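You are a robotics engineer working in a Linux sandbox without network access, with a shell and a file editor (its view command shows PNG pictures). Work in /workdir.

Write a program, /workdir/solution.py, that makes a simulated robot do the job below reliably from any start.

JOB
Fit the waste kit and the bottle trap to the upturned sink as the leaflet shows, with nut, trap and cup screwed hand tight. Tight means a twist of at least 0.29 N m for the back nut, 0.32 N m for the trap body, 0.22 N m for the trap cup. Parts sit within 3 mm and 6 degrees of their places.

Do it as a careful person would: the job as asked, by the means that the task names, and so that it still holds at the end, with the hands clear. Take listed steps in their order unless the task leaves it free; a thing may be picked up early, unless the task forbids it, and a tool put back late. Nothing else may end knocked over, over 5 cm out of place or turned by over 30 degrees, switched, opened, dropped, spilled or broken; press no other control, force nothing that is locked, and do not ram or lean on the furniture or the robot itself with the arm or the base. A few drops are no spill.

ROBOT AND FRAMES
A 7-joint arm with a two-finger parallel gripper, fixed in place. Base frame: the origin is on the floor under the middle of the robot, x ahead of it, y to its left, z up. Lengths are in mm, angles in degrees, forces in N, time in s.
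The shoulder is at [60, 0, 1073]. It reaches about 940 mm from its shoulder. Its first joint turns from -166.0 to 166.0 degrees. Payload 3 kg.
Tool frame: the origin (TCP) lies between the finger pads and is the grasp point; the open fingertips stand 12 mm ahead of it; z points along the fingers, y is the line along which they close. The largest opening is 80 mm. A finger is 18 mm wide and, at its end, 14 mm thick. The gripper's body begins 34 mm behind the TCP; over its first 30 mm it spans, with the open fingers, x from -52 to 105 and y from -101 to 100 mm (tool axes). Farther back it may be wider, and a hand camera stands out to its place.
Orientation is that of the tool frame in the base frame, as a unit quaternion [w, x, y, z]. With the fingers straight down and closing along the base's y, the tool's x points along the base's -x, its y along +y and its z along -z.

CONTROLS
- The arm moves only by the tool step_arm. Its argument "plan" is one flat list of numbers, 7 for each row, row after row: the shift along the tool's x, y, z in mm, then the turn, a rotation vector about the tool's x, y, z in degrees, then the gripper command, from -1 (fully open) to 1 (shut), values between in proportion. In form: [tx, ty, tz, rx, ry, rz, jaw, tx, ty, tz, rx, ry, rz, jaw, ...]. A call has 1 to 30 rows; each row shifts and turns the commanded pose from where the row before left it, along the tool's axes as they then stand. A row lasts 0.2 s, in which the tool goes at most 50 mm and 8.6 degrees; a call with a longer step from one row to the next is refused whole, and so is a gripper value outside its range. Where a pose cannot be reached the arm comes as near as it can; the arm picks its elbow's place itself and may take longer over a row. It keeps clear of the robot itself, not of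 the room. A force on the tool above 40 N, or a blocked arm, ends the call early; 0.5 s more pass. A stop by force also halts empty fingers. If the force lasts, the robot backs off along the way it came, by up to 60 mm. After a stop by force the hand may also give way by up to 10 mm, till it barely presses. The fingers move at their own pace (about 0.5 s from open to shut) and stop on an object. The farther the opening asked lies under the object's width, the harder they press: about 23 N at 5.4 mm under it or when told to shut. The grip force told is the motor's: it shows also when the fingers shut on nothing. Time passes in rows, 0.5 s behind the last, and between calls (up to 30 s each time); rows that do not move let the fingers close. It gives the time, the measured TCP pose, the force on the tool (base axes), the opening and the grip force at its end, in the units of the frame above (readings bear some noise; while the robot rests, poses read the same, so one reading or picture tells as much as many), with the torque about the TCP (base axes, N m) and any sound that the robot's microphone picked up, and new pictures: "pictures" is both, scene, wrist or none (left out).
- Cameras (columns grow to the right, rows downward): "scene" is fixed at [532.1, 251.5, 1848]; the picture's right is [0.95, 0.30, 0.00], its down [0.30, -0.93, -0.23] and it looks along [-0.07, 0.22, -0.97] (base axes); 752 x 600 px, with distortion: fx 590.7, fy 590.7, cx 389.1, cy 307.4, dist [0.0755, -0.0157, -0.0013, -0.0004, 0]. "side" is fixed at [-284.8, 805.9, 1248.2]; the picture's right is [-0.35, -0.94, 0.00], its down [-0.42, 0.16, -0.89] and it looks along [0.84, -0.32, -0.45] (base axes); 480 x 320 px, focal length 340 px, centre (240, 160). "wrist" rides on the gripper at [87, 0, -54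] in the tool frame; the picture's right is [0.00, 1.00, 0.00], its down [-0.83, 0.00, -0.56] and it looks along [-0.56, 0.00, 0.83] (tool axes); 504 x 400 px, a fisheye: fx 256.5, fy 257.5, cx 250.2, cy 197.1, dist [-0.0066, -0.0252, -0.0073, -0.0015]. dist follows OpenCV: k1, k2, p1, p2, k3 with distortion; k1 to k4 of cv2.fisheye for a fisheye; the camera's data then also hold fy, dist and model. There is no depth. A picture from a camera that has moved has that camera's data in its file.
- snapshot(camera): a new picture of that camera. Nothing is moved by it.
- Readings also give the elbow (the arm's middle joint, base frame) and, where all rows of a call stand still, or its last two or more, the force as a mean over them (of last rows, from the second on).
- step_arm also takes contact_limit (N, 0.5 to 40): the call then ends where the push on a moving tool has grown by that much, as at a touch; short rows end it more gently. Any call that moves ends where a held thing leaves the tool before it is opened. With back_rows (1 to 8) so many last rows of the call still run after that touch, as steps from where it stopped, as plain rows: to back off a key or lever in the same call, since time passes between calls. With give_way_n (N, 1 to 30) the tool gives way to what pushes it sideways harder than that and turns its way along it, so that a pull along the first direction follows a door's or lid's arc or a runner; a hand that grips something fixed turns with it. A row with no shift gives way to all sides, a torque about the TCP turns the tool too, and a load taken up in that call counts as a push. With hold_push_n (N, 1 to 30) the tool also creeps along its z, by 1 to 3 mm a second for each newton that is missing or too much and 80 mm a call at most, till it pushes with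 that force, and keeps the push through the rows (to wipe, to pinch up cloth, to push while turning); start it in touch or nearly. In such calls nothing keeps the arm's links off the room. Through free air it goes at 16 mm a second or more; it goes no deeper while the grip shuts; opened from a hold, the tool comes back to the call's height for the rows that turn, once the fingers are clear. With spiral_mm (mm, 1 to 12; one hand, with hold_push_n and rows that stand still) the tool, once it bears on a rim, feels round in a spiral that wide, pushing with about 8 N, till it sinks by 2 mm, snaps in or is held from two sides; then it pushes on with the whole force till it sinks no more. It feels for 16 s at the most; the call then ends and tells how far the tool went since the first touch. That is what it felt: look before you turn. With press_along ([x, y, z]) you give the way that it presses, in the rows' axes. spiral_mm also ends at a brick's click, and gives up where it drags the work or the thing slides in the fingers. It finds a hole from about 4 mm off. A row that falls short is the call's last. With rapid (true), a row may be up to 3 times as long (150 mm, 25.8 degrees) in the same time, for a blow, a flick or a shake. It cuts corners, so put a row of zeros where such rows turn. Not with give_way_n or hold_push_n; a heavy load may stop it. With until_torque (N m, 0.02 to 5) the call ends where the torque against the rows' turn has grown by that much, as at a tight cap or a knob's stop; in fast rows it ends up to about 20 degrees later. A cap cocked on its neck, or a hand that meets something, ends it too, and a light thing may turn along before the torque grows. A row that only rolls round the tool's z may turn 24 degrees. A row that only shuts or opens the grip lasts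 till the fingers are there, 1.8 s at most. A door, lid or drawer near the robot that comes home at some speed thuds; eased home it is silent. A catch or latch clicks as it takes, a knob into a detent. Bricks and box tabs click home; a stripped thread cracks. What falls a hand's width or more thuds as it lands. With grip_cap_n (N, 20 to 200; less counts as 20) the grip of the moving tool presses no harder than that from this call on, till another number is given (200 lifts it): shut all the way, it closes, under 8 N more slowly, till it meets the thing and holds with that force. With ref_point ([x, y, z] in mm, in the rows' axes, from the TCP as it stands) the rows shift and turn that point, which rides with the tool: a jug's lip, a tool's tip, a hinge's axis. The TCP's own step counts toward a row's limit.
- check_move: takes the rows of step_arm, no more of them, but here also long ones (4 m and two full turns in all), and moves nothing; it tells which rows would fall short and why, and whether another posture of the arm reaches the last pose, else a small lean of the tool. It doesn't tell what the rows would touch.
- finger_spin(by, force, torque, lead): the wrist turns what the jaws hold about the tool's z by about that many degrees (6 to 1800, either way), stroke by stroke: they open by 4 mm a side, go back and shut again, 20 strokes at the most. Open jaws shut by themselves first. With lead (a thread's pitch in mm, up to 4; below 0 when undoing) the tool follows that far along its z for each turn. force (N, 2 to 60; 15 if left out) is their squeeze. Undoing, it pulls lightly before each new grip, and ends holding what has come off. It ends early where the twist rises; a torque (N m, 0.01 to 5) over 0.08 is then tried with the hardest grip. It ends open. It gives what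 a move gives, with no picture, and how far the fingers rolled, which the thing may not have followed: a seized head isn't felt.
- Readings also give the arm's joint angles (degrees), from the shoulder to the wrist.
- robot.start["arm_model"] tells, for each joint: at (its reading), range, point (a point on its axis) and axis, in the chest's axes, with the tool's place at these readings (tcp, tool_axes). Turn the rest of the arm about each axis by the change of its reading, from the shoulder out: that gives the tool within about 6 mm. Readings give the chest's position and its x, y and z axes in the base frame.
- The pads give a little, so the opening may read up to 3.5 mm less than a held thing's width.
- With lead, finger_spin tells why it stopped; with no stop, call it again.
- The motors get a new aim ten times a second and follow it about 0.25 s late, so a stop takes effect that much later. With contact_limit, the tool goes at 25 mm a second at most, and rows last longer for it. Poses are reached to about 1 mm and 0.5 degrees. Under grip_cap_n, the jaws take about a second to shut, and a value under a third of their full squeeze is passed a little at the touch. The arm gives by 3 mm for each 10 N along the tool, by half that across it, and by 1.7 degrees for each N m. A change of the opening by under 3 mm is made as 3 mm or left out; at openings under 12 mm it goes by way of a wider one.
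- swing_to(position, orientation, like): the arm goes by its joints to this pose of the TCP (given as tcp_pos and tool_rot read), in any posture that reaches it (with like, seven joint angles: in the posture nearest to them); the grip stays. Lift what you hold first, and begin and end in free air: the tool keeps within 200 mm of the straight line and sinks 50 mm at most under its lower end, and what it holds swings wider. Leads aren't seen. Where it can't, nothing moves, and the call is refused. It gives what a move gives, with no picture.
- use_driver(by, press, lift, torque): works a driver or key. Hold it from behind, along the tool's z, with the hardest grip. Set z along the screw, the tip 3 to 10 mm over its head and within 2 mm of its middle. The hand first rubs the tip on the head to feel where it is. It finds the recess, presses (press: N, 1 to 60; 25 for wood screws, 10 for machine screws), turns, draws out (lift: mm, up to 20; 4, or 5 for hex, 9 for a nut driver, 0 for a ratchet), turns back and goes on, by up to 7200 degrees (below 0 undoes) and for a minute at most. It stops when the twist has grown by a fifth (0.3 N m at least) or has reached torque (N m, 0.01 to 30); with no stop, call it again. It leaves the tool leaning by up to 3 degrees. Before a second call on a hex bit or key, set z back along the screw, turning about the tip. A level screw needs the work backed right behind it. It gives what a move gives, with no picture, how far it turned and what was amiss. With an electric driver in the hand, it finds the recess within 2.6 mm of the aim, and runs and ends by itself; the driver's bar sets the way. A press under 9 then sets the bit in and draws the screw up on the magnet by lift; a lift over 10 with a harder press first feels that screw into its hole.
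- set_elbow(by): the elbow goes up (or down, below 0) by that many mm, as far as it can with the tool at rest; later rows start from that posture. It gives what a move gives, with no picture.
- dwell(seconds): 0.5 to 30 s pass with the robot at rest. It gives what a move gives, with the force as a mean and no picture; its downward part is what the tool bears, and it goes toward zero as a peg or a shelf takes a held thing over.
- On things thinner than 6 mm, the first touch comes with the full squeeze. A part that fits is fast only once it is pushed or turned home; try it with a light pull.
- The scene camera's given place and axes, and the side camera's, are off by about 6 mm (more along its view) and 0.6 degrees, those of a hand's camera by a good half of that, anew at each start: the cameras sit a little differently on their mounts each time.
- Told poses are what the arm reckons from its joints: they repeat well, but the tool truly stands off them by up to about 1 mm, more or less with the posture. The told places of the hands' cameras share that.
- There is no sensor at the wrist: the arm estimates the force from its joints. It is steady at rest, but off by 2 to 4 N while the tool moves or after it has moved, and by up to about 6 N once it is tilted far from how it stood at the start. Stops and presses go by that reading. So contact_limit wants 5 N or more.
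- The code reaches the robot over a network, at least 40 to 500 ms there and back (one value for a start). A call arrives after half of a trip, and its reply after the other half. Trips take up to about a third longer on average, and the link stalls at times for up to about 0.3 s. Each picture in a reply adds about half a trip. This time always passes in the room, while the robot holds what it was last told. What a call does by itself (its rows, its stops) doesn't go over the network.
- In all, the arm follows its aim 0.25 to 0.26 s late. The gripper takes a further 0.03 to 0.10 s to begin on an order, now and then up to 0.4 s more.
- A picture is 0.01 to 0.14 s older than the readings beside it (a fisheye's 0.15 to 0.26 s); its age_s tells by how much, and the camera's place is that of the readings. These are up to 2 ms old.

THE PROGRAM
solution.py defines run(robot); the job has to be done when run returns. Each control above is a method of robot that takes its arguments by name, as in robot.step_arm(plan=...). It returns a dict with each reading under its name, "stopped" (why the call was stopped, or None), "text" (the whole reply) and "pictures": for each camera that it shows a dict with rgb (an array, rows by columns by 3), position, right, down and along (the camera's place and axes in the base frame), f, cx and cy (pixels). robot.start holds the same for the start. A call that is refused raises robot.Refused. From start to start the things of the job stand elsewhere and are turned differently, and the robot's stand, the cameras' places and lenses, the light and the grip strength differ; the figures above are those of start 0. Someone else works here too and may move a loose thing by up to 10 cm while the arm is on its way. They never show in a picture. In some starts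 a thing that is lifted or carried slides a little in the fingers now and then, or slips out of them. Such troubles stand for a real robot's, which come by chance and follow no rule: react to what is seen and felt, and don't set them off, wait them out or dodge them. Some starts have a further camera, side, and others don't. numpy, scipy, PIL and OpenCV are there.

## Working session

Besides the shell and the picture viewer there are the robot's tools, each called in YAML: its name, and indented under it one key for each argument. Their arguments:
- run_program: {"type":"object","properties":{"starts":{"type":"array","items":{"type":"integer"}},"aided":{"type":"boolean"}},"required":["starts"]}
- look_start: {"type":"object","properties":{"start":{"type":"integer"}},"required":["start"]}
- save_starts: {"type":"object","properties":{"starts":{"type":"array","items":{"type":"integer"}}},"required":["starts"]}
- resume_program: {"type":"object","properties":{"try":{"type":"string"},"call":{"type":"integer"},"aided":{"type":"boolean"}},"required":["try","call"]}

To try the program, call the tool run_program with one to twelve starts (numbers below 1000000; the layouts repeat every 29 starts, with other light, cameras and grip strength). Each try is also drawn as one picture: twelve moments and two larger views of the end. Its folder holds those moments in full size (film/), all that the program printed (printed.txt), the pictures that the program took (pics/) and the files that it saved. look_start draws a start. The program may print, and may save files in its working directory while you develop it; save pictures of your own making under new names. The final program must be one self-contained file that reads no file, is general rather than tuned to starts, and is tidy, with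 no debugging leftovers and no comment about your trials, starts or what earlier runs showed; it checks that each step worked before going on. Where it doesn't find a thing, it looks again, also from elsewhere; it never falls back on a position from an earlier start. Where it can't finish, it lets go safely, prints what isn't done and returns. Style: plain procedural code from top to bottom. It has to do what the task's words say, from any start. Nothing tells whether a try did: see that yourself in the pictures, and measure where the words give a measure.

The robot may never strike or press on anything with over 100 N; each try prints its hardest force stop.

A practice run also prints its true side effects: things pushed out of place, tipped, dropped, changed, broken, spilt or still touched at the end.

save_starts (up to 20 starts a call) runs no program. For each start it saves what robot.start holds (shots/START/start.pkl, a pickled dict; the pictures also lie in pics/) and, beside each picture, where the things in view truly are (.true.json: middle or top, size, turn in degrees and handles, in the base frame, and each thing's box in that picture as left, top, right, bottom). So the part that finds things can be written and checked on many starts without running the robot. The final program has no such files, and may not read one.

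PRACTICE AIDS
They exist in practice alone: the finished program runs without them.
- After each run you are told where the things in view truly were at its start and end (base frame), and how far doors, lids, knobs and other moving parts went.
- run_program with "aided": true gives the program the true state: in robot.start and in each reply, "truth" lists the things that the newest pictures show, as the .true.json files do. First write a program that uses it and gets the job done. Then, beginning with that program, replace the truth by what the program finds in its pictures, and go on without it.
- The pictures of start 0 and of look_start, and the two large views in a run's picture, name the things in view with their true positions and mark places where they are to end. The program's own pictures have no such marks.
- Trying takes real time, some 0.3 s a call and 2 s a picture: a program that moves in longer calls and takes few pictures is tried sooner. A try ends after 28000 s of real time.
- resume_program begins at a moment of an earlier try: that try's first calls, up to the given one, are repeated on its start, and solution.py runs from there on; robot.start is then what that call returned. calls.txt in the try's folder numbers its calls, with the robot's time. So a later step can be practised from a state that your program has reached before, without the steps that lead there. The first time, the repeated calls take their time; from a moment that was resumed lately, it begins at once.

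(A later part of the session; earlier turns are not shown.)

```bash
cd /workdir && ls && wc -l src/*.py && cat src/p1.py src/p2.py
```

```text
dev
pics
runs
shots
solution.py
src
start0
tmp
tools_m.py
  122 src/p1.py
  201 src/p2.py
  267 src/p3.py
  174 src/p4.py
  115 src/p5.py
  879 total
"""Fits the waste kit and the bottle trap to the upturned sink, in the leaflet's order.

Lengths are in mm and angles in degrees. A pose is a 4 x 4 frame in the base frame. The parts are
found by drawing their known outlines onto the edges in the pictures.
"""
import cv2
import numpy as np
from numpy.linalg import inv, norm
from scipy.spatial.transform import Rotation as Rot

S = {}  # what is known of the robot and of the things on the table


# ---------------------------------------------------------------- frames

def unit(v):
    return np.asarray(v, float) / (norm(v, axis=-1, keepdims=True) + 1e-12)


def frame(R, p):
    T = np.zeros(np.shape(R)[:-2] + (4, 4))
    T[..., :3, :3], T[..., :3, 3], T[..., 3, 3] = R, p, 1
    return T


def shift(x=0, y=0, z=0):
    return frame(np.eye(3), (x, y, z))


def turn(axis, angle):
    return frame(Rot.from_euler(axis, angle, degrees=True).as_matrix(), 0)


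def nudge(d):
    """The frame of a shift d[:3] and a turn d[3:]."""
    return frame(Rot.from_rotvec(np.radians(d[3:])).as_matrix(), d[:3])


def shifted(T, d):
    """The pose T shifted by d[:3] and turned about its own middle by d[3:], along the base's axes."""
    return frame(nudge(d)[:3, :3] @ T[:3, :3], T[:3, 3] + d[:3])


def apply(T, P):
    return P @ np.swapaxes(T[..., :3, :3], -1, -2) + (T[:3, 3] if T.ndim == 2 else T[..., None, :3, 3])


def apart(A, B):
    """The distance and the angle between two poses."""
    return norm(A[:3, 3] - B[:3, 3]), np.degrees(Rot.from_matrix(A[:3, :3].T @ B[:3, :3]).magnitude())


def heading(T):
    return np.degrees(np.arctan2(T[..., 1, 0], T[..., 0, 0]))


def lean(T):
    """How far the z axis is off the vertical, up or down."""
    return np.degrees(np.arccos(np.minimum(np.abs(T[..., 2, 2]), 1)))


def wrap(angle):
    return (angle + 180) % 360 - 180


EYE = np.eye(4)
DOWN = turn('x', 180)


# ---------------------------------------------------------------- the things

def ring(inner, outer, height):
    return EYE, [(inner, -height / 2), (outer, -height / 2), (outer, height / 2), (inner, height / 2), (inner, -height / 2)]


def branch(z, profile):
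    return shift(z=z) @ turn('y', 90), profile


def rectangle(x0, x1, y0, y1, z=0, corner=0):
    """The four sides as wires, each short of the corners by so much."""
    return ([(None, [(x0 + corner, y, z), (x1 - corner, y, z)]) for y in (y0, y1)]
            + [(None, [(x, y0 + corner, z), (x, y1 - corner, z)]) for x in (x0, x1)])


def moved(shape, T):
    return [(None, apply(T, np.array(data, float))) if F is None else (T @ F, data) for F, data in shape]


SEAL, COLLAR, WASHER, NUT, BODY, TUBE, CUP_SEAL, CUP = PARTS = (
    'rubber seal', 'overflow collar', 'slip washer', 'back nut', 'trap body', 'dip tube', 'cup seal', 'trap cup')

# A shape is a list of turned pieces (the frame of the axis, a profile of radii and heights) and wires (None, two ends).
TAIL = [(EYE, [(43.6, 0), (35.6, 7), (23.4, 7), (23.4, 50.8), (19.8, 50.8), (19.8, 67), (16.6, 67), (16.6, 0)])]
PAD = rectangle(-125, -60, -40, 40)
SINK = TAIL + PAD + rectangle(-185, 185, -114, 114, -98, 25)
PLANK = rectangle(-440, 440, -160, 160)
SHEET = rectangle(-210, 210, 0, 297)
SHAPE = {
    SEAL: [ring(24.4, 30.2, 3.6)],
    COLLAR: [ring(24.4, 30.4, 20), branch(0, [(10, 29), (10, 65), (0, 65)])],
    WASHER: [ring(24.2, 30.3, 3.8)],
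    NUT: [ring(24, 30.7, 14)],
    BODY: [(EYE, [(20.5, -43.5), (26.9, -43.5), (26.9, -25.7), (21, -25.7), (21, -15.5), (28.9, -10.8), (28.9, 27.8),
                  (30.8, 27.8), (30.8, 31.7), (26, 31.7), (26, 43.5), (23.8, 43.5), (20.5, -43.5)]),
           branch(8.1, [(18.5, 24), (18.5, 45.6), (22.1, 45.6), (22.1, 61.5), (17.6, 61.5), (17.6, 24)])],
    TUBE: [ring(14, 16.4, 75)],
    CUP_SEAL: [ring(27.6, 30.5, 3.2)],
    CUP: [(EYE, [(27, -25), (31.2, -25), (30, 18.5), (23, 25), (0, 25)])],
}

# A colour is three ranges: red over green, green over blue and brightness, as logarithms taken against the board's wood.
COLOUR = dict.fromkeys(PARTS, ((-0.19, -0.02), (-0.27, -0.07), (-0.3, 1)))
COLOUR[SEAL] = (-0.2, 0.12), (-0.3, 0.12), (-3, -0.8)
COLOUR[COLLAR] = (-0.2, -0.04), (-0.3, -0.12), (-0.9, 0.05)
COLOUR[WASHER] = (-0.8, -0.2), (-1.2, -0.33), (-1.5, 0.1)
COLOUR[CUP_SEAL] = (0.2, 1.5), (-0.2, 0.4), (-2, -0.3)
TABLE, BOARD, SINK_TOP = 740, 752, 852  # heights over the floor
SEAT = dict(zip(PARTS, (9, 21, 33, 42, 94.5, 122.5, 128, 155)))  # the fitted parts' middles, over the sink's top
RINGS = SEAL, WASHER, CUP_SEAL
KEYED = COLLAR, BODY  # their branches must point to the overflow pipe, along the sink's x
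RAILS = {SEAL: (-250, -60), WASHER: (-250, 40), CUP_SEAL: (260, -60)}  # on the board


# ---------------------------------------------------------------- reach and clearance

def learn_arm(start):
    model, chest, axes = start['arm_model'], np.array(start['chest position']), np.array(start['chest axes'])
    S['zero'], S['range'] = np.array(model['at']), np.array(model['range']).T
    S['axes'], S['points'] = unit(np.array(model['axis']) @ axes), np.array(model['point']) @ axes + chest
    S['flange'] = frame(Rot.from_matrix((np.array(model['tool_axes']) @ axes).T).as_matrix(), model['tcp'] @ axes + chest)


def forward(Q):
    """The tool's poses, the joints' axes and the joints' points in the postures Q."""
    R, t = np.tile(np.eye(3), (len(Q), 1, 1)), np.zeros((len(Q), 3))
    axes, points = [], []
    for axis, point, angle in zip(S['axes'], S['points'], np.radians(Q - S['zero']).T):
        axes.append(R @ axis)
        points.append(R @ point + t)
        K = np.cross(np.eye(3), axis)
        R = R @ (np.eye(3) + np.sin(angle)[:, None, None] * K + (1 - np.cos(angle))[:, None, None] * (K @ K))
        t = points[-1] - R @ point
    return frame(R, t) @ S['flange'], np.stack(axes, 1), np.stack(points, 1)


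def postures(T):
    """Elbow-up postures for the tool poses T, and by how many degrees each stays inside the useful joint ranges."""
    goal, along = T[:, :3, 3], T[:, :3, 2]
    wrist = goal - 200 * along - S['points'][0]
    Q = np.tile([0.0, 35, 0, 95, 0, 65, 0], (len(T), 1))
    Q[:, 0] = np.degrees(np.arctan2(wrist[:, 1], wrist[:, 0]))
    ease = np.array([1, 1, 0.3, 1, 1, 1])
    for _ in range(22):
        F, axes, points = forward(Q)
        miss = np.c_[goal - F[:, :3, 3], 300 * (along - F[:, :3, 2])]
        J = np.concatenate([np.cross(axes, F[:, None, :3, 3] - points), 300 * np.cross(axes, F[:, None, :3, 2])], 2)
        J = J[:, :6] * ease[:, None]
        step = np.degrees(np.linalg.solve(J @ J.swapaxes(1, 2) + 200 * np.eye(6), J @ miss[..., None])[..., 0]) * ease
        Q[:, :6] += step / np.maximum(1, np.abs(step).max(1, keepdims=True) / 20)
    roll = np.degrees(np.arctan2((T[:, :3, 0] * F[:, :3, 1]).sum(1), (T[:, :3, 0] * F[:, :3, 0]).sum(1)))
    low, high = S['range'] + [[0, 0, 0, 30, 0, 0, 10], [0, 0, 0, -10, 0, -4, -10]]
    middle = (low[6] + high[6]) / 2
    Q[:, 6] = wrap(roll - middle) + middle
    return Q, np.where(norm(miss, axis=1) < 2, np.minimum(Q - low, high - Q).min(1), -99)


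def pieces(name, T):
    """A part's pieces as solids: pose, half sizes and corner radius."""
    for F, profile in SHAPE[name]:
        r, z = np.array(profile).T
        yield T @ F @ shift(z=(z.max() + z.min()) / 2), (r.max(), r.max(), np.ptp(z) / 2), r.max()


def fixtures():
    """The table, the board with its rails, the sink with its pipe, and the leaflet, as solids."""
    board, sink, leaflet = S['board'], S['sink'], S['leaflet']
    rails = [(board @ shift(u, v + side, 4), (33, 3, 4), 0) for u, v in RAILS.values() for side in (-17, 17)]
    return [(board @ shift(0, 200, -62), (800, 420, 50), 0),
            (board @ shift(z=-6), (440, 160, 6), 0),
            (sink @ shift(z=-99), (186, 114, 2), 10),
            (sink @ shift(z=-50), (163, 91, 50), 35),
            (sink @ shift(z=33), (24, 24, 34), 24),
            (sink @ shift(110, 0, 16), (80, 17, 17), 0),
            (sink @ shift(178, 0, -30), (15, 13, 55), 0),
            (leaflet @ shift(0, 150, -60), (215, 150, 62), 0), *rails]


def solids(skip=None):
    """All that the arm and its load must keep clear of."""
    return S['fixtures'] + [solid for name, T in S['at'].items() if name != skip for solid in pieces(name, T)]


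def gaps(P, things):
    """How far each of the points is from the nearest of the solids."""
    best = np.full(P.shape[:-1], np.inf)
    for T, half, r in things:
        q = np.abs((P - T[:3, 3]) @ T[:3, :3]) - half
        x, y, z = q[..., 0] + r, q[..., 1] + r, q[..., 2]
        side = np.hypot(np.maximum(x, 0), np.maximum(y, 0)) + np.minimum(np.maximum(x, y), 0) - r
        best = np.minimum(best, np.hypot(np.maximum(side, 0), np.maximum(z, 0)) + np.minimum(np.maximum(side, z), 0))
    return best


def hand_balls(opening):
    """Balls (x, y, z, radius) in the tool frame that cover the fingers, the hand and its camera, with their margins."""
    half = opening / 2
    balls = [(x, s * (half + y), z, r) for s in (1, -1) for x in (-9, 0, 9)
             for y, z, r in ((0, 12, 0), (14, 12, 0), (0, 0, 0), (15, -2, 1), (19, -14, 3), (24, -28, 4))]
    balls += [(x, y, z, 5) for y in np.linspace(-101, 101, 11) for x, z in ((-24, -34), (0, -34), (24, -34), (-32, -75), (32, -75))]
    balls += [(x, y, z, 6) for y in (-25, 25) for x, z in ((-50, -45), (62, -38), (102, -40), (105, -85))]
    balls += [(0, y, -105, 42) for y in (-65, 65)] + [(0, 0, z, 66) for z in (-135, -200, -250)] + [(70, 0, -110, 40)]
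    return np.array(balls, float)


def hull(name):
    """Points on a part's rims, in its own frame."""
    return np.vstack([apply(F, circle(r, z, 12)[0]) for F, profile in SHAPE[name] for r, z in dict.fromkeys(profile)])


def clearance(T, Q, opening, things, tips=1):
    """The least gap between the arm and the solids, for each of the tool poses T with its posture.

    The gaps at the fingers' ends count tips times.
    """
    balls, points = hand_balls(opening), forward(Q)[2]
    forearm = np.stack([points[:, 4] + k * (points[:, 3] - points[:, 4]) for k in (0, 0.25, 0.5, 1)], 1)
    room = gaps(np.concatenate([apply(T, balls[:, :3]), forearm], 1), things) - np.r_[balls[:, 3], 85, 90, 85, 85]
    return (room * np.r_[np.where(balls[:, 2] > -5, tips, 1), 1, 1, 1, 1]).min(1)


# ---------------------------------------------------------------- moving

SHORT = 'the arm fell short'


def note(reply):
    w, x, y, z = reply['tool_rot']
    S['reply'], S['opening'] = reply, reply['gripper_width']
    S['tool'] = frame(Rot.from_quat([x, y, z, w]).as_matrix(), reply['tcp_pos'])
    return reply


def step(rows, **options):
    plan = [float(x) for row in rows for x in (*row, S['jaw'])]
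    return note(S['robot'].step_arm(plan=plan, **options))


def jaws(opening):
    S['jaw'] = 1 - opening / 40
    step([np.zeros(6)])


def follow(poses, mm=30, degrees=7, **options):
    """Moves the tool in straight lines through the poses. Tells why it stopped on the way, or None."""
    rows, ends, A = [], [], S['tool']
    for B in poses:
        D = inv(A) @ B
        d = np.r_[D[:3, 3], np.degrees(Rot.from_matrix(D[:3, :3]).as_rotvec())]
        n = int(max(norm(d[:3]) / mm, norm(d[3:]) / degrees)) + 1
        for i in range(n):
            rows.append(np.r_[d[:3] @ nudge(d * i / n)[:3, :3], d[3:]] / n)
            ends.append(A @ nudge(d * (i + 1) / n))
        A = B
    for i in range(0, len(rows), 30):
        if step(rows[i:i + 30], **options)['stopped']:
            return S['reply']['stopped']
        distance, angle = apart(S['tool'], ends[:i + 30][-1])
        if distance > 6 or angle > 4:
            return SHORT
    return None


def move(*poses, **options):
    why = follow(poses, **options)
    if why:
        raise RuntimeError(why)


def settle(T):
    """Takes out the last millimetre of a move in free air."""
    for _ in range(3):
        distance, angle = apart(S['tool'], T)
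        if distance > 0.45 or angle > 0.5:
            move(T, mm=10)


def raised(T, height):
    """The pose T brought up to that height, and drawn in a little where the arm is stretched."""
    up = max(0, height - T[2, 3])
    out = (T[:3, 3] - S['points'][0]) * [1, 1, 0]
    return shifted(T, np.r_[[0, 0, up] - unit(out) * np.clip(norm(out) - 740, 0, 0.3 * up), 0, 0, 0])


def route(goal):
    """The lowest way to a pose that clears all things: up, across by the joints, and down."""
    name, now = S['held'], np.array(S['reply']['joint angles'])
    for height in range(int(min(S['tool'][2, 3], goal[2, 3])), 1300, 25):
        ends = np.array([raised(S['tool'], height), raised(goal, height)])
        a, b = postures(ends)[0]
        a[6] = now[6] + wrap(a[6] - now[6])
        distance = apart(*ends)[0]
        Q = np.linspace(a, b, int(max(distance / 20, np.abs(b - a).max() / 6)) + 2)
        way = forward(Q)[0]
        way[[0, -1]] = ends
        things = solids(name) + [(shift(z=BOARD), (2000, 2000, 75), 0)] * int(distance > 60)  # loose parts may stand anywhere
        room = clearance(way, Q, S['opening'], things)
        if name:
            room = np.minimum(room, gaps(apply(way @ S['grip'], hull(name)), things).min(1))
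        if room.min() > 18 or (distance < 60 and room.min() > min(room[0], room[-1]) - 2 > 3):
            break
    return [*way, goal]


def travel(goal):
    """Goes to a pose in free air, and keeps the elbow up."""
    why = follow(route(goal))
    if why == SHORT or abs(S['reply']['joint angles'][2]) > 20 > lean(goal) and not why:
        note(S['robot'].set_elbow(by=100))
    if why == SHORT:
        why = follow(route(goal))
    if why:
        raise RuntimeError(why)
```

```bash
cd /workdir && cat src/p3.py src/p4.py
```

```text
# ---------------------------------------------------------------- cameras

def view_of(picture, hand=None):
    """A picture with its camera's told pose; a wrist picture also keeps the tool's pose and the opening."""
    img = cv2.GaussianBlur(picture['rgb'].astype(np.float32), (0, 0), 0.7)
    told = frame(np.array([picture['right'], picture['down'], picture['along']], float).T, picture['position'])
    return dict(picture, img=img, log=np.log(img + 12), told=told, hand=hand, name='wrist' if hand else 'scene')


def camera(v):
    return v['told'] @ nudge(S['off'][v['name']])


def project(v, P, C=None):
    C = camera(v) if C is None else C
    X = (P - C[:3, 3]) @ C[:3, :3]
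    k = v.get('dist', [0] * 5)
    if v.get('model') == 'fisheye':
        r = np.hypot(X[..., 0], X[..., 1]) + 1e-9
        a = np.minimum(np.arctan2(r, X[..., 2]), 1.35)
        s = a * np.polyval([k[3], k[2], k[1], k[0], 1], a * a) / r
        x, y = X[..., 0] * s, X[..., 1] * s
    else:
        x, y = (np.clip(X[..., i] / np.maximum(X[..., 2], 1), -1.2, 1.2) for i in (0, 1))
        r2 = x * x + y * y
        s = np.polyval([k[4], k[1], k[0], 1], r2)
        x, y = x * s + 2 * k[2] * x * y + k[3] * (r2 + 2 * x * x), y * s + k[2] * (r2 + 2 * y * y) + 2 * k[3] * x * y
    return np.stack([v['f'] * x + v['cx'], v.get('fy', v['f']) * y + v['cy']], -1)


def sample(img, uv):
    uv = uv.astype(np.float32)
    return cv2.remap(img, uv[..., 0], uv[..., 1], cv2.INTER_LINEAR, borderMode=cv2.BORDER_REPLICATE)


def through(P, eye, low, high):
    """Which of the lines from the points P to the eye pass through the box."""
    with np.errstate(all='ignore'):
        a, b = (low - P) / (eye - P), (high - P) / (eye - P)
    near, far = np.minimum(a, b).max(-1), np.maximum(a, b).min(-1)
    return (near < far) & (far > 0) & (near < 1)


def in_sight(v, W):
    """Which of the points W are in the picture, and neither behind the hand nor behind the sink's bowl."""
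    uv, eye = project(v, W), camera(v)[:3, 3]
    ok = ((uv > 4) & (uv < np.array(v['img'].shape[1::-1]) - 5)).all(-1)
    boxes = [(S['sink'], (-140, -78, -96), (140, 78, -6))] if 'sink' in S else []
    if v['hand']:
        tool, half = v['hand'][0], v['hand'][1] / 2
        ok &= norm(uv - [v['cx'], v['cy']], axis=-1) < 240
        boxes += [(tool, (-35, -102, -100), (22, 102, -33))]
        for side in (tool, tool @ turn('z', 180)):
            boxes += [(side, (-11, half - 1.5, -14), (11, half + 17, 14)), (side, (-13, half + 2, -36), (13, half + 30, -8))]
    for T, low, high in boxes:
        ok &= ~through(apply(inv(T), W), apply(inv(T), eye), np.array(low), np.array(high))
    return ok


# ---------------------------------------------------------------- outlines

def hidden(shape, P, eye):
    """Which of the points P the shape hides from the eye (all in the shape's frame)."""
    out = np.zeros(len(P), bool)
    for F, profile in shape:
        if F is None:
            continue
        A, D = apply(inv(F), P), unit(eye - P) @ F[:3, :3]
        (x, y, z), (dx, dy, dz) = A.T[..., None], D.T[..., None]
        (r0, z0), (r1, z1) = np.array(profile[:-1], float).T, np.array(profile[1:], float).T
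        with np.errstate(all='ignore'):
            t = (z0 - z) / dz
            r = np.hypot(x + t * dx, y + t * dy)
            hit = (z0 == z1) & (t > 0.8) & ((r - r0) * (r - r1) < 0)
            k = (r1 - r0) / (z1 - z0)
            r = r0 + k * (z - z0) - 0.05
            a, b = dx * dx + dy * dy - (k * dz) ** 2, x * dx + y * dy - r * k * dz
            root = np.sqrt(b * b - a * (x * x + y * y - r * r))
            for t in ((root - b) / a, (-root - b) / a):
                hit |= (t > 0.8) & ((z + t * dz - z0) * (z + t * dz - z1) < 0)
        out |= hit.any(1)
    return out


def circle(r, z, gap):
    a = np.linspace(0, 2 * np.pi, max(1, int(2 * np.pi * r / gap)), endpoint=False)
    return np.c_[r * np.cos(a), r * np.sin(a), z + 0 * a], np.c_[-np.sin(a), np.cos(a), 0 * a]


def line(ends, gap):
    a, b = np.array(ends, float)
    n = int(norm(b - a) / gap + 0.5)
    return a + (np.arange(n)[:, None] + 0.5) / max(n, 1) * (b - a), np.tile(unit(b - a), (n, 1))


def outline(shape, eye, gap):
    """Points on the shape's edges that are seen from the eye, with their directions (all in the shape's frame)."""
    out = []
    for F, profile in shape:
        if F is None:
            out.append(line(profile, gap))
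            continue
        x, y, height = apply(inv(F), eye)
        edges = [circle(r, z, gap) for r, z in dict.fromkeys(profile) if r > 0]
        for (r0, z0), (r1, z1) in zip(profile[:-1], profile[1:]):
            c = (r0 + (r1 - r0) / (z1 - z0) * (height - z0)) / (np.hypot(x, y) + 1e-9) if z1 > z0 else 2
            if abs(c) < 1:
                for a in np.arctan2(y, x) + np.array([1, -1]) * np.arccos(c):
                    edges.append(line([(r * np.cos(a), r * np.sin(a), z) for r, z in ((r0, z0), (r1, z1))], gap))
        out += [(apply(F, P), D @ F[:3, :3].T) for P, D in edges]
    P, D = (np.vstack(x) for x in zip(*out))
    keep = ~hidden(shape, P, eye)
    return P[keep], D[keep]


def skin(shape, eye, gap):
    """Points on the shape's outer faces that are seen from the eye (all in the shape's frame)."""
    P = np.vstack([apply(F, circle(r, z, gap)[0]) for F, profile in shape for a, b in zip(profile[:-1], profile[1:]) if b[1] >= a[1]
                   for r, z, _ in line([(*a, 0), (*b, 0)], min(gap, 0.01 + np.hypot(b[0] - a[0], b[1] - a[1])))[0]])
    return P[~hidden(shape, P, eye)]


def unhidden(v, W, others):
    """Which of the points W the picture shows, with the other shapes at their poses."""
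    ok, eye = in_sight(v, W), camera(v)[:3, 3]
    for shape, T in others:
        ok &= ~hidden(shape, apply(inv(T), W), apply(inv(T), eye))
    return ok


def edges_near(v, W, D, reach):
    """For points W with directions D: the pixel of the best edge across each, the way across, and its strength."""
    uv = project(v, W)
    along = unit(project(v, W + 0.5 * D) - uv)
    across = along[:, ::-1] * [1, -1]
    s = np.arange(-reach - 1.0, reach + 1.01, 0.5)
    path = uv[:, None] + s[None, :, None] * across[:, None]
    colours = sum(sample(v['img'], path + k * along[:, None]) for k in (-1.2, 0, 1.2)) / 3
    slope = norm(colours[:, 2:] - colours[:, :-2], axis=2)
    s, a, b, c = s[2:-2], slope[:, :-2], slope[:, 1:-1], slope[:, 2:]
    merit = np.sqrt(b) * (b >= a) * (b > c) * np.exp(-(s / reach) ** 2)
    i, j = np.arange(len(W)), merit.argmax(1)
    a, b, c, found = a[i, j], b[i, j], c[i, j], merit[i, j] > 0
    at = s[j] + 0.25 * (a - c) / np.minimum(a - 2 * b + c, -1e-6)
    return uv + np.where(found, at, 0)[:, None] * across, across, b * found


def fit(shape, T, views, slack, reaches=(8, 6, 4, 3, 2, 1.5), others=(), mount=None, gap=3):
    """Draws the shape's outline onto the edges in the pictures. Gives its pose and the share of the outline found.

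    slack tells how far the pose may be off; with mount, the camera's own pose is corrected too, within that slack.
    """
    name, share = views[0]['name'], 0
    sigma = np.r_[slack, mount or []]
    total = np.r_[np.zeros(6), S['off'][name] if mount else []]
    for reach in reaches:
        rows = []
        for v in views:
            C = camera(v)
            P, D = outline(shape, apply(inv(T), C[:3, 3]), gap)
            ok = unhidden(v, apply(T, P), others)
            if ok.sum() < 8:
                continue
            W, D = apply(T, P[ok]), D[ok] @ T[:3, :3].T
            goal, across, strength = edges_near(v, W, D, reach)
            uv = project(v, W, C)
            pull = ((project(v, W + 0.01 * np.eye(3)[:, None], C) - uv) * across).sum(2).T / 0.01
            J = [pull, np.radians(np.cross(W - T[:3, 3], pull))]
            if mount:
                J += [-pull @ C[:3, :3], -np.radians(np.cross(W - C[:3, 3], pull)) @ C[:3, :3]]
            rows.append(np.c_[np.hstack(J), ((goal - uv) * across).sum(1), strength])
        if not rows:
            return T, 0
        rows = np.vstack(rows)
        J, miss, strength = rows[:, :-2], rows[:, -2], rows[:, -1]
        d = np.zeros(len(sigma))
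        for _ in range(6):
            w = 0.5 * np.clip((strength - 4) / 20, 0, 1) / (1 + ((miss - J @ d) / (0.35 * reach)) ** 2) ** 2
            d = np.linalg.solve(J.T @ (J * w[:, None]) + np.diag(sigma ** -2.0), J.T @ (w * miss) - total / sigma ** 2)
        total += d
        T = shifted(T, d[:6])
        if mount:
            S['off'][name] = total[6:].copy()
        share = np.mean((strength > 6) & (np.abs(miss - J @ d) < 1))
    return T, share


# ---------------------------------------------------------------- colours and search

def tints(v):
    """Each pixel's red over green, green over blue and brightness, as logarithms, taken against the board's wood."""
    if 'tints' not in v:
        W = apply(S['board'], np.mgrid[-430:431:8, -150:151:8, :1].reshape(3, -1).T)
        W = W[in_sight(v, W) & (np.abs(apply(inv(S['sink']), W)[:, :2]) > (195, 122)).any(1)]
        tint = v['log'] @ np.float32([[1, 0, 0], [-1, 1, 1], [0, -1, 0]])
        weights = norm(W - camera(v)[:3, 3], axis=1) ** -2.0
        if len(W) > 20:
            wood = sample(tint, project(v, W)[None])[0]
            S['wood', v['name']] = np.quantile(wood, 0.5, axis=0, weights=weights, method='inverted_cdf')
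        v['tints'] = tint - S['wood', v['name']]
    return v['tints']


def likeness(v, name):
    """How well each pixel has the part's colour, from 0 to 1."""
    if name not in v:
        low, high = np.float32(COLOUR[name]).T
        off = np.maximum(np.maximum(low - tints(v), tints(v) - high), 0) / np.float32([0.06, 0.06, 0.15])
        v[name] = np.exp(-(off ** 2).sum(2))
    return v[name]


def layer(v, W, pitch, name):
    """The picture as it falls on the level grid W: how sharp an edge runs in each of eight directions, and the likeness."""
    uv = project(v, W)
    blur = 0.4 * norm(uv[len(uv) // 2, uv.shape[1] // 2] - uv[len(uv) // 2 - 1, uv.shape[1] // 2])
    flat = sample(cv2.GaussianBlur(v['log'], (0, 0), max(blur, 0.1)), uv)
    gx, gy = (cv2.Sobel(flat, -1, *d) / 4 for d in ((0, 1), (1, 0)))
    c, s = (gx * gx - gy * gy).sum(2), (2 * gx * gy).sum(2)
    m = np.hypot(c, s) + 1e-9
    out = [cv2.dilate(np.maximum(c * np.cos(a) + s * np.sin(a), 0) ** 2 / m / (m + 0.05), np.ones((3, 3)))
           for a in np.float32(np.arange(8) * np.pi / 4)]
    out.append(sample(likeness(v, name), uv) if name else 0 * m)
    return np.float32(out) * in_sight(v, W)


def search(shape, poses, v, area, half, pitch, name=None, gap=6, count=4):
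    """Slides the shape, in each of the poses, over the level area. Gives the best places with their scores.

    The poses stand about the area's origin, and half gives the area's half sizes.
    """
    eye = apply(inv(area), camera(v)[:3, 3])
    size = 2 * np.ceil(np.array(half) / pitch).astype(int) + 1
    rim = int((norm(outline(shape, np.array([1e3, 1e3, 1e3]), 20)[0], axis=1).max() + 30) / pitch)
    corner = -pitch * (size // 2 + rim)
    grid = np.moveaxis(np.indices(size + 2 * rim), 0, 2) * pitch + corner
    tiles = [np.linspace(0, n, int(n * pitch / (0.4 * eye[2])) + 2).astype(int) for n in size]
    layers, found = {}, []
    for i0, i1, j0, j1 in [(*a, *b) for a in zip(tiles[0][:-1], tiles[0][1:]) for b in zip(tiles[1][:-1], tiles[1][1:])]:
        cell = np.array([i0 + i1, j0 + j1]) // 2
        for pose in poses:
            T = shift(*(cell - size // 2) * pitch) @ pose
            P, D = outline(shape, apply(inv(T), eye), gap)
            n = len(P)
            P = apply(T, np.vstack([P, skin(shape, apply(inv(T), eye), 2 * gap)]) if name else P)
            ray, z = (P - eye) / (P - eye)[:, 2:], np.round(P[:, 2] / (5 * pitch)) * 5 * pitch
            D = D @ T[:3, :3].T
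            D = D - D[:, 2:] * ray[:n]
            kinds = np.r_[(np.round(np.arctan2(D[:, 1], D[:, 0]) * 8 / np.pi).astype(int) + 4) % 8, np.full(len(P) - n, 8)]
            cells = np.round(((P + (z - P[:, 2])[:, None] * ray)[:, :2] - corner) / pitch).astype(int) - cell
            sums = np.zeros((2, i1 - i0, j1 - j0), np.float32)
            for (i, j), height, kind in zip(np.clip(cells, 0, 2 * rim), z, kinds):
                if height not in layers:
                    layers[height] = layer(v, apply(area, np.dstack([grid, np.full(grid.shape[:2], height)])), pitch, name)
                sums[kind // 8] += layers[height][kind, i + i0:i + i1, j + j0:j + j1]
            score = sums[0] / n * (sums[1] / max(1, len(P) - n) if name else 1)
            for _ in range(2):
                i, j = np.unravel_index(score.argmax(), score.shape)
                found.append((score[i, j], area @ shift(*(np.array([i0 + i, j0 + j]) - size // 2) * pitch) @ pose))
                score[max(0, i - 10):i + 11, max(0, j - 10):j + 11] = 0
    best = []
    for score, T in sorted(found, key=lambda f: -f[0]):
        if len(best) < count and all((np.array(apart(T, U)) > (15, 25)).any() for _, U in best):
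            best.append((score, T))
    return best


# ---------------------------------------------------------------- finding the things

SCENE_SLACK, WRIST_SLACK = [5, 5, 8, 0.6, 0.6, 0.6], [4, 4, 4, 0.4, 0.4, 0.4]  # how far a camera may sit off its told pose


def look(name='wrist'):
    reply = step([np.zeros(6)], pictures=name)
    return view_of(reply['pictures'][name], (S['tool'], S['opening']) if name == 'wrist' else None)


def near_side():
    return 1 if S['reply']['joint angles'][0] > 40 else -1


def look_from_above(side):
    """Swings the arm off the table, to its left (1) or right (-1), and gives the scene camera's picture."""
    travel(shift(*S['points'][0][:2], 1150) @ turn('z', 40 + 75 * side) @ shift(430) @ turn('z', 180) @ DOWN)
    return look('scene')


def look_around(target, count, name=None, least=140):
    """Points the hand's camera at the target from so many sides, and gives the pictures."""
    ways = np.array([(a, b, d) for a in range(0, 360, 15) for b in (0, 15, 30) for d in least + np.array([0, 30, 60, 100, 140])])
    poses = np.array([shift(*target) @ turn('z', a) @ turn('y', b) @ DOWN @ shift(0.56 * d - 87, 0, 54 - 0.83 * d) for a, b, d in ways])
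    Q, margin = postures(poses)
    sight = target + np.linspace(0.3, 1, 8)[:, None] * (apply(poses, np.array([[87, 0, -54]])) - target)
    cost = ways[:, 1] / 15 + ways[:, 2] / 60 + np.maximum(0, 25 - gaps(sight, solids(name)).min(1)) / 6
    cost[(margin < 5) | (clearance(poses, Q, 80, solids()) < 20) | (poses[:, 2, 3] < SINK_TOP + 15)] = np.inf
    if np.isinf(cost.min()):
        raise RuntimeError('the camera cannot be brought there')
    views = []
    for _ in range(count):
        i = (cost + np.abs(Q - S['reply']['joint angles']).max(1) / 120).argmin()
        travel(poses[i])
        views.append(look())
        cost += 4 * np.maximum(0, np.cos(np.radians(ways[:, 0] - ways[i, 0])))
    return views


def find_flat(shape, poses, v, area, half, pitch, gap, slack):
    """The best fit of a large shape in the scene picture, with the share of its outline found."""
    found = search(shape, poses, v, area, half, pitch, gap=2 * gap, count=6)
    return max((fit(shape, T, [v], slack, gap=gap) for _, T in found), key=lambda f: f[1])


def find_bench(v):
    """Finds the board, the sink and the leaflet in the scene picture. Tells whether all three are clear in it."""
    eye, along = v['told'][:3, 3], v['told'][:3, 2]
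    middle, level = shift(*eye + along * (BOARD - eye[2]) / along[2]), (9, 9, 0.1, 0.01, 0.01, 2)
    S.pop('sink', None)
    board, a = find_flat(PLANK, [turn('z', a) for a in np.arange(-135, 45, 1.5)], v, middle, (350, 350), 7, 10, level)
    board, a = fit(PLANK, board, [v], (30, 30, 0.1, 0.01, 0.01, 5), mount=SCENE_SLACK, gap=10)
    poses = [shift(z=SINK_TOP - BOARD) @ turn('z', a) for a in range(0, 360, 3)]
    S['sink'], b = find_flat(SINK, poses, v, board, (200, 80), 3, 4, level)
    poses = [shift(z=TABLE - BOARD) @ turn('z', a) @ turn('x', 62) for a in range(-36, 37, 2)]
    S['leaflet'], c = find_flat(SHEET, poses, v, board @ shift(0, 270), (250, 130), 5, 6, (9, 9, 0.1, 1, 1, 2))
    S['board'] = board
    S['fixtures'] = fixtures()
    return min(a, b, c) > 0.4


def calibrate(views, scene):
    """Finds the tail in the hand's pictures, and with it how both cameras sit on their mounts."""
    seen = [fit(TAIL, search(TAIL, [EYE], v, S['sink'], (30, 30), 1, gap=3)[0][1], [v], (3, 3, 6, 0.1, 0.1, 0.01))[0] for v in views]
    A = np.vstack([np.c_[np.eye(3)[:, :2], -v['told'][:3, :3]] for v in views])
    x = np.linalg.lstsq(A, np.concatenate([T[:3, 3] - [0, 0, SINK_TOP] for T in seen]), rcond=None)[0]
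    S['off']['wrist'][:3] = x[2:]
    sink = frame(S['sink'][:3, :3], [*x[:2], SINK_TOP])
    sink, share = fit(TAIL + PAD, sink, views, (3, 3, 0.2, 0.01, 0.01, 1), (5, 4, 3, 2, 2, 1.5), mount=WRIST_SLACK)
    for key in ('board', 'leaflet', 'sink'):
        S[key] = sink @ inv(S['sink']) @ S[key]
    S['fixtures'] = fixtures()
    bench = moved(PLANK, S['board']) + moved(SINK, S['sink'])
    fit(bench, EYE, [scene], [0.001] * 6, (12, 10, 8, 6, 4, 3, 2, 1.5), mount=SCENE_SLACK, gap=6)
    return share > 0.5


def rests(name, pace):
    """The ways in which a part lies on a level top, at headings so many degrees apart."""
    r, z = np.array(SHAPE[name][0][1]).T
    ways = [shift(z=z.max())]
    if name in (BODY, CUP):
        ways.append(shift(z=z.max()) @ DOWN)
    if name in (TUBE, CUP):
        ways.append(shift(z=r.max()) @ turn('x', 90))
    if name == BODY:
        ways += [shift(z=29) @ turn('y', 7) @ turn('x', a) for a in (86.5, -86.5)]
    return np.array([turn('z', a) @ T for T in ways for a in (range(0, 360, pace) if name in KEYED or lean(T) > 1 else [0])])


def judge(name, T, views, slack, others, reaches=(12, 9, 6, 4, 3, 2, 1.5)):
    """Fits a part to the pictures. Gives how well its outline and colour are borne out there, and its pose."""
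    T, share = fit(SHAPE[name], T, views, slack, reaches, others)
    alike = [0]
    for v in views:
        W = apply(T, skin(SHAPE[name], apply(inv(T), camera(v)[:3, 3]), 4))
        if len(W):
            alike += list(sample(likeness(v, name), project(v, W)[None])[0][unhidden(v, W, others)])
    sunk = gaps(apply(T, hull(name)), S['fixtures'][:1]).min() < -4
    return share * np.mean(alike) ** 0.5 * (0.5 if sunk else 1), T


def best(fits):
    return max(fits, key=lambda f: f[0])


def best_fit(name, starts, views, others):
    """The best fit of a part from any of the starts, also with those tipped and turned."""
    jolts = [EYE] + [turn(axis, a) for axis in 'xy' for a in (-20, 20)]
    T = best(judge(name, T @ jolt, views, (6, 6, 6, 12, 12, 8), others) for T in starts for jolt in jolts)[1]
    jolts = [turn(axis, a) for axis in 'xy' for a in (-8, 8)] + [turn('z', a) for a in range(0, 360, 15 if name in KEYED else 360)]
    return best(judge(name, T @ jolt, views, (4, 4, 4, 8, 8, 8), others, (8, 6, 4, 3, 2, 1.5)) for jolt in jolts)


def neighbours(name, T):
    """The other parts that stand near enough to hide some of this one."""
    return [(SHAPE[other], U) for other, U in S['at'].items() if other != name and apart(T, U)[0] < 150]


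def vacant(name, T):
    """Whether no other thing takes up that place."""
    return gaps(T[None, :3, 3] + [0, 0, 5], solids(name))[0] > 0


def candidates(name, v):
    """The likeliest places of a part in a picture of the whole bench: on the table, the board or the sink."""
    found = (search(SHAPE[name], rests(name, 15), v, S['board'] @ shift(0, 50, -3), (620, 250), 2.5, name, gap=5, count=60)
             + search(SHAPE[name], rests(name, 30), v, S['sink'], (130, 70), 2.5, name, gap=5))
    places = []
    for score, T in sorted(found, key=lambda f: -f[0]):
        on_tail = norm(T[:2, 3] - S['sink'][:2, 3]) < 45
        if score > 0.35 and vacant(name, T) and not on_tail and all(apart(T, U)[0] > 40 for U in places):
            places.append(T)
    return places[:3]


def guesses(name):
    """Where a part may be: where it was seen last, then what new pictures from more and more places suggest."""
    yield from [S['at'].pop(name)] if name in S['at'] else candidates(name, S['scene'])
    S['scene'] = look_from_above(near_side())
    yield from candidates(name, S['scene'])
    for u in (-300, 300, 0):
        yield from candidates(name, look_around(apply(S['board'], np.array([u, 0, 0])), 1, least=330)[0])


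def locate(name):
    """Finds a loose part and measures its pose from close by."""
    for guess in guesses(name):
        views, others = look_around(guess[:3, 3], 2, name), neighbours(name, guess)
        floor = SINK_TOP if guess[2, 3] > SINK_TOP else BOARD + (4 if name in RINGS else -3)
        area = frame(S['board'][:3, :3], [*guess[:2, 3], floor])
        starts = [T for _, T in search(SHAPE[name], rests(name, 15), views[0], area, (30, 30), 1.5, name, gap=4)]
        quality, T = best_fit(name, starts + [guess], views, others)
        if quality > 0.48 and vacant(name, T):
            if lean(T) < 7:
                level = shift(*T[:3, 3]) @ turn('z', heading(T if name in KEYED else area)) @ (EYE if T[2, 2] > 0 else DOWN)
                T = fit(SHAPE[name], level, views, (3, 3, 3, 0.01, 0.01, 3), (4, 3, 2, 1.5), others)[0]
            S['at'][name] = T
            return
    raise RuntimeError(f'the {name} is not to be found')


def survey():
    """Finds the bench and all the parts."""
    for side in (near_side(), -near_side()):
        S['scene'] = look_from_above(side)
        if find_bench(S['scene']) and calibrate(look_around(S['sink'][:3, 3] + [0, 0, 45], 4), S['scene']):
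            break
    else:
        raise RuntimeError('the sink is not to be found')
    for name in PARTS:
        locate(name)
```

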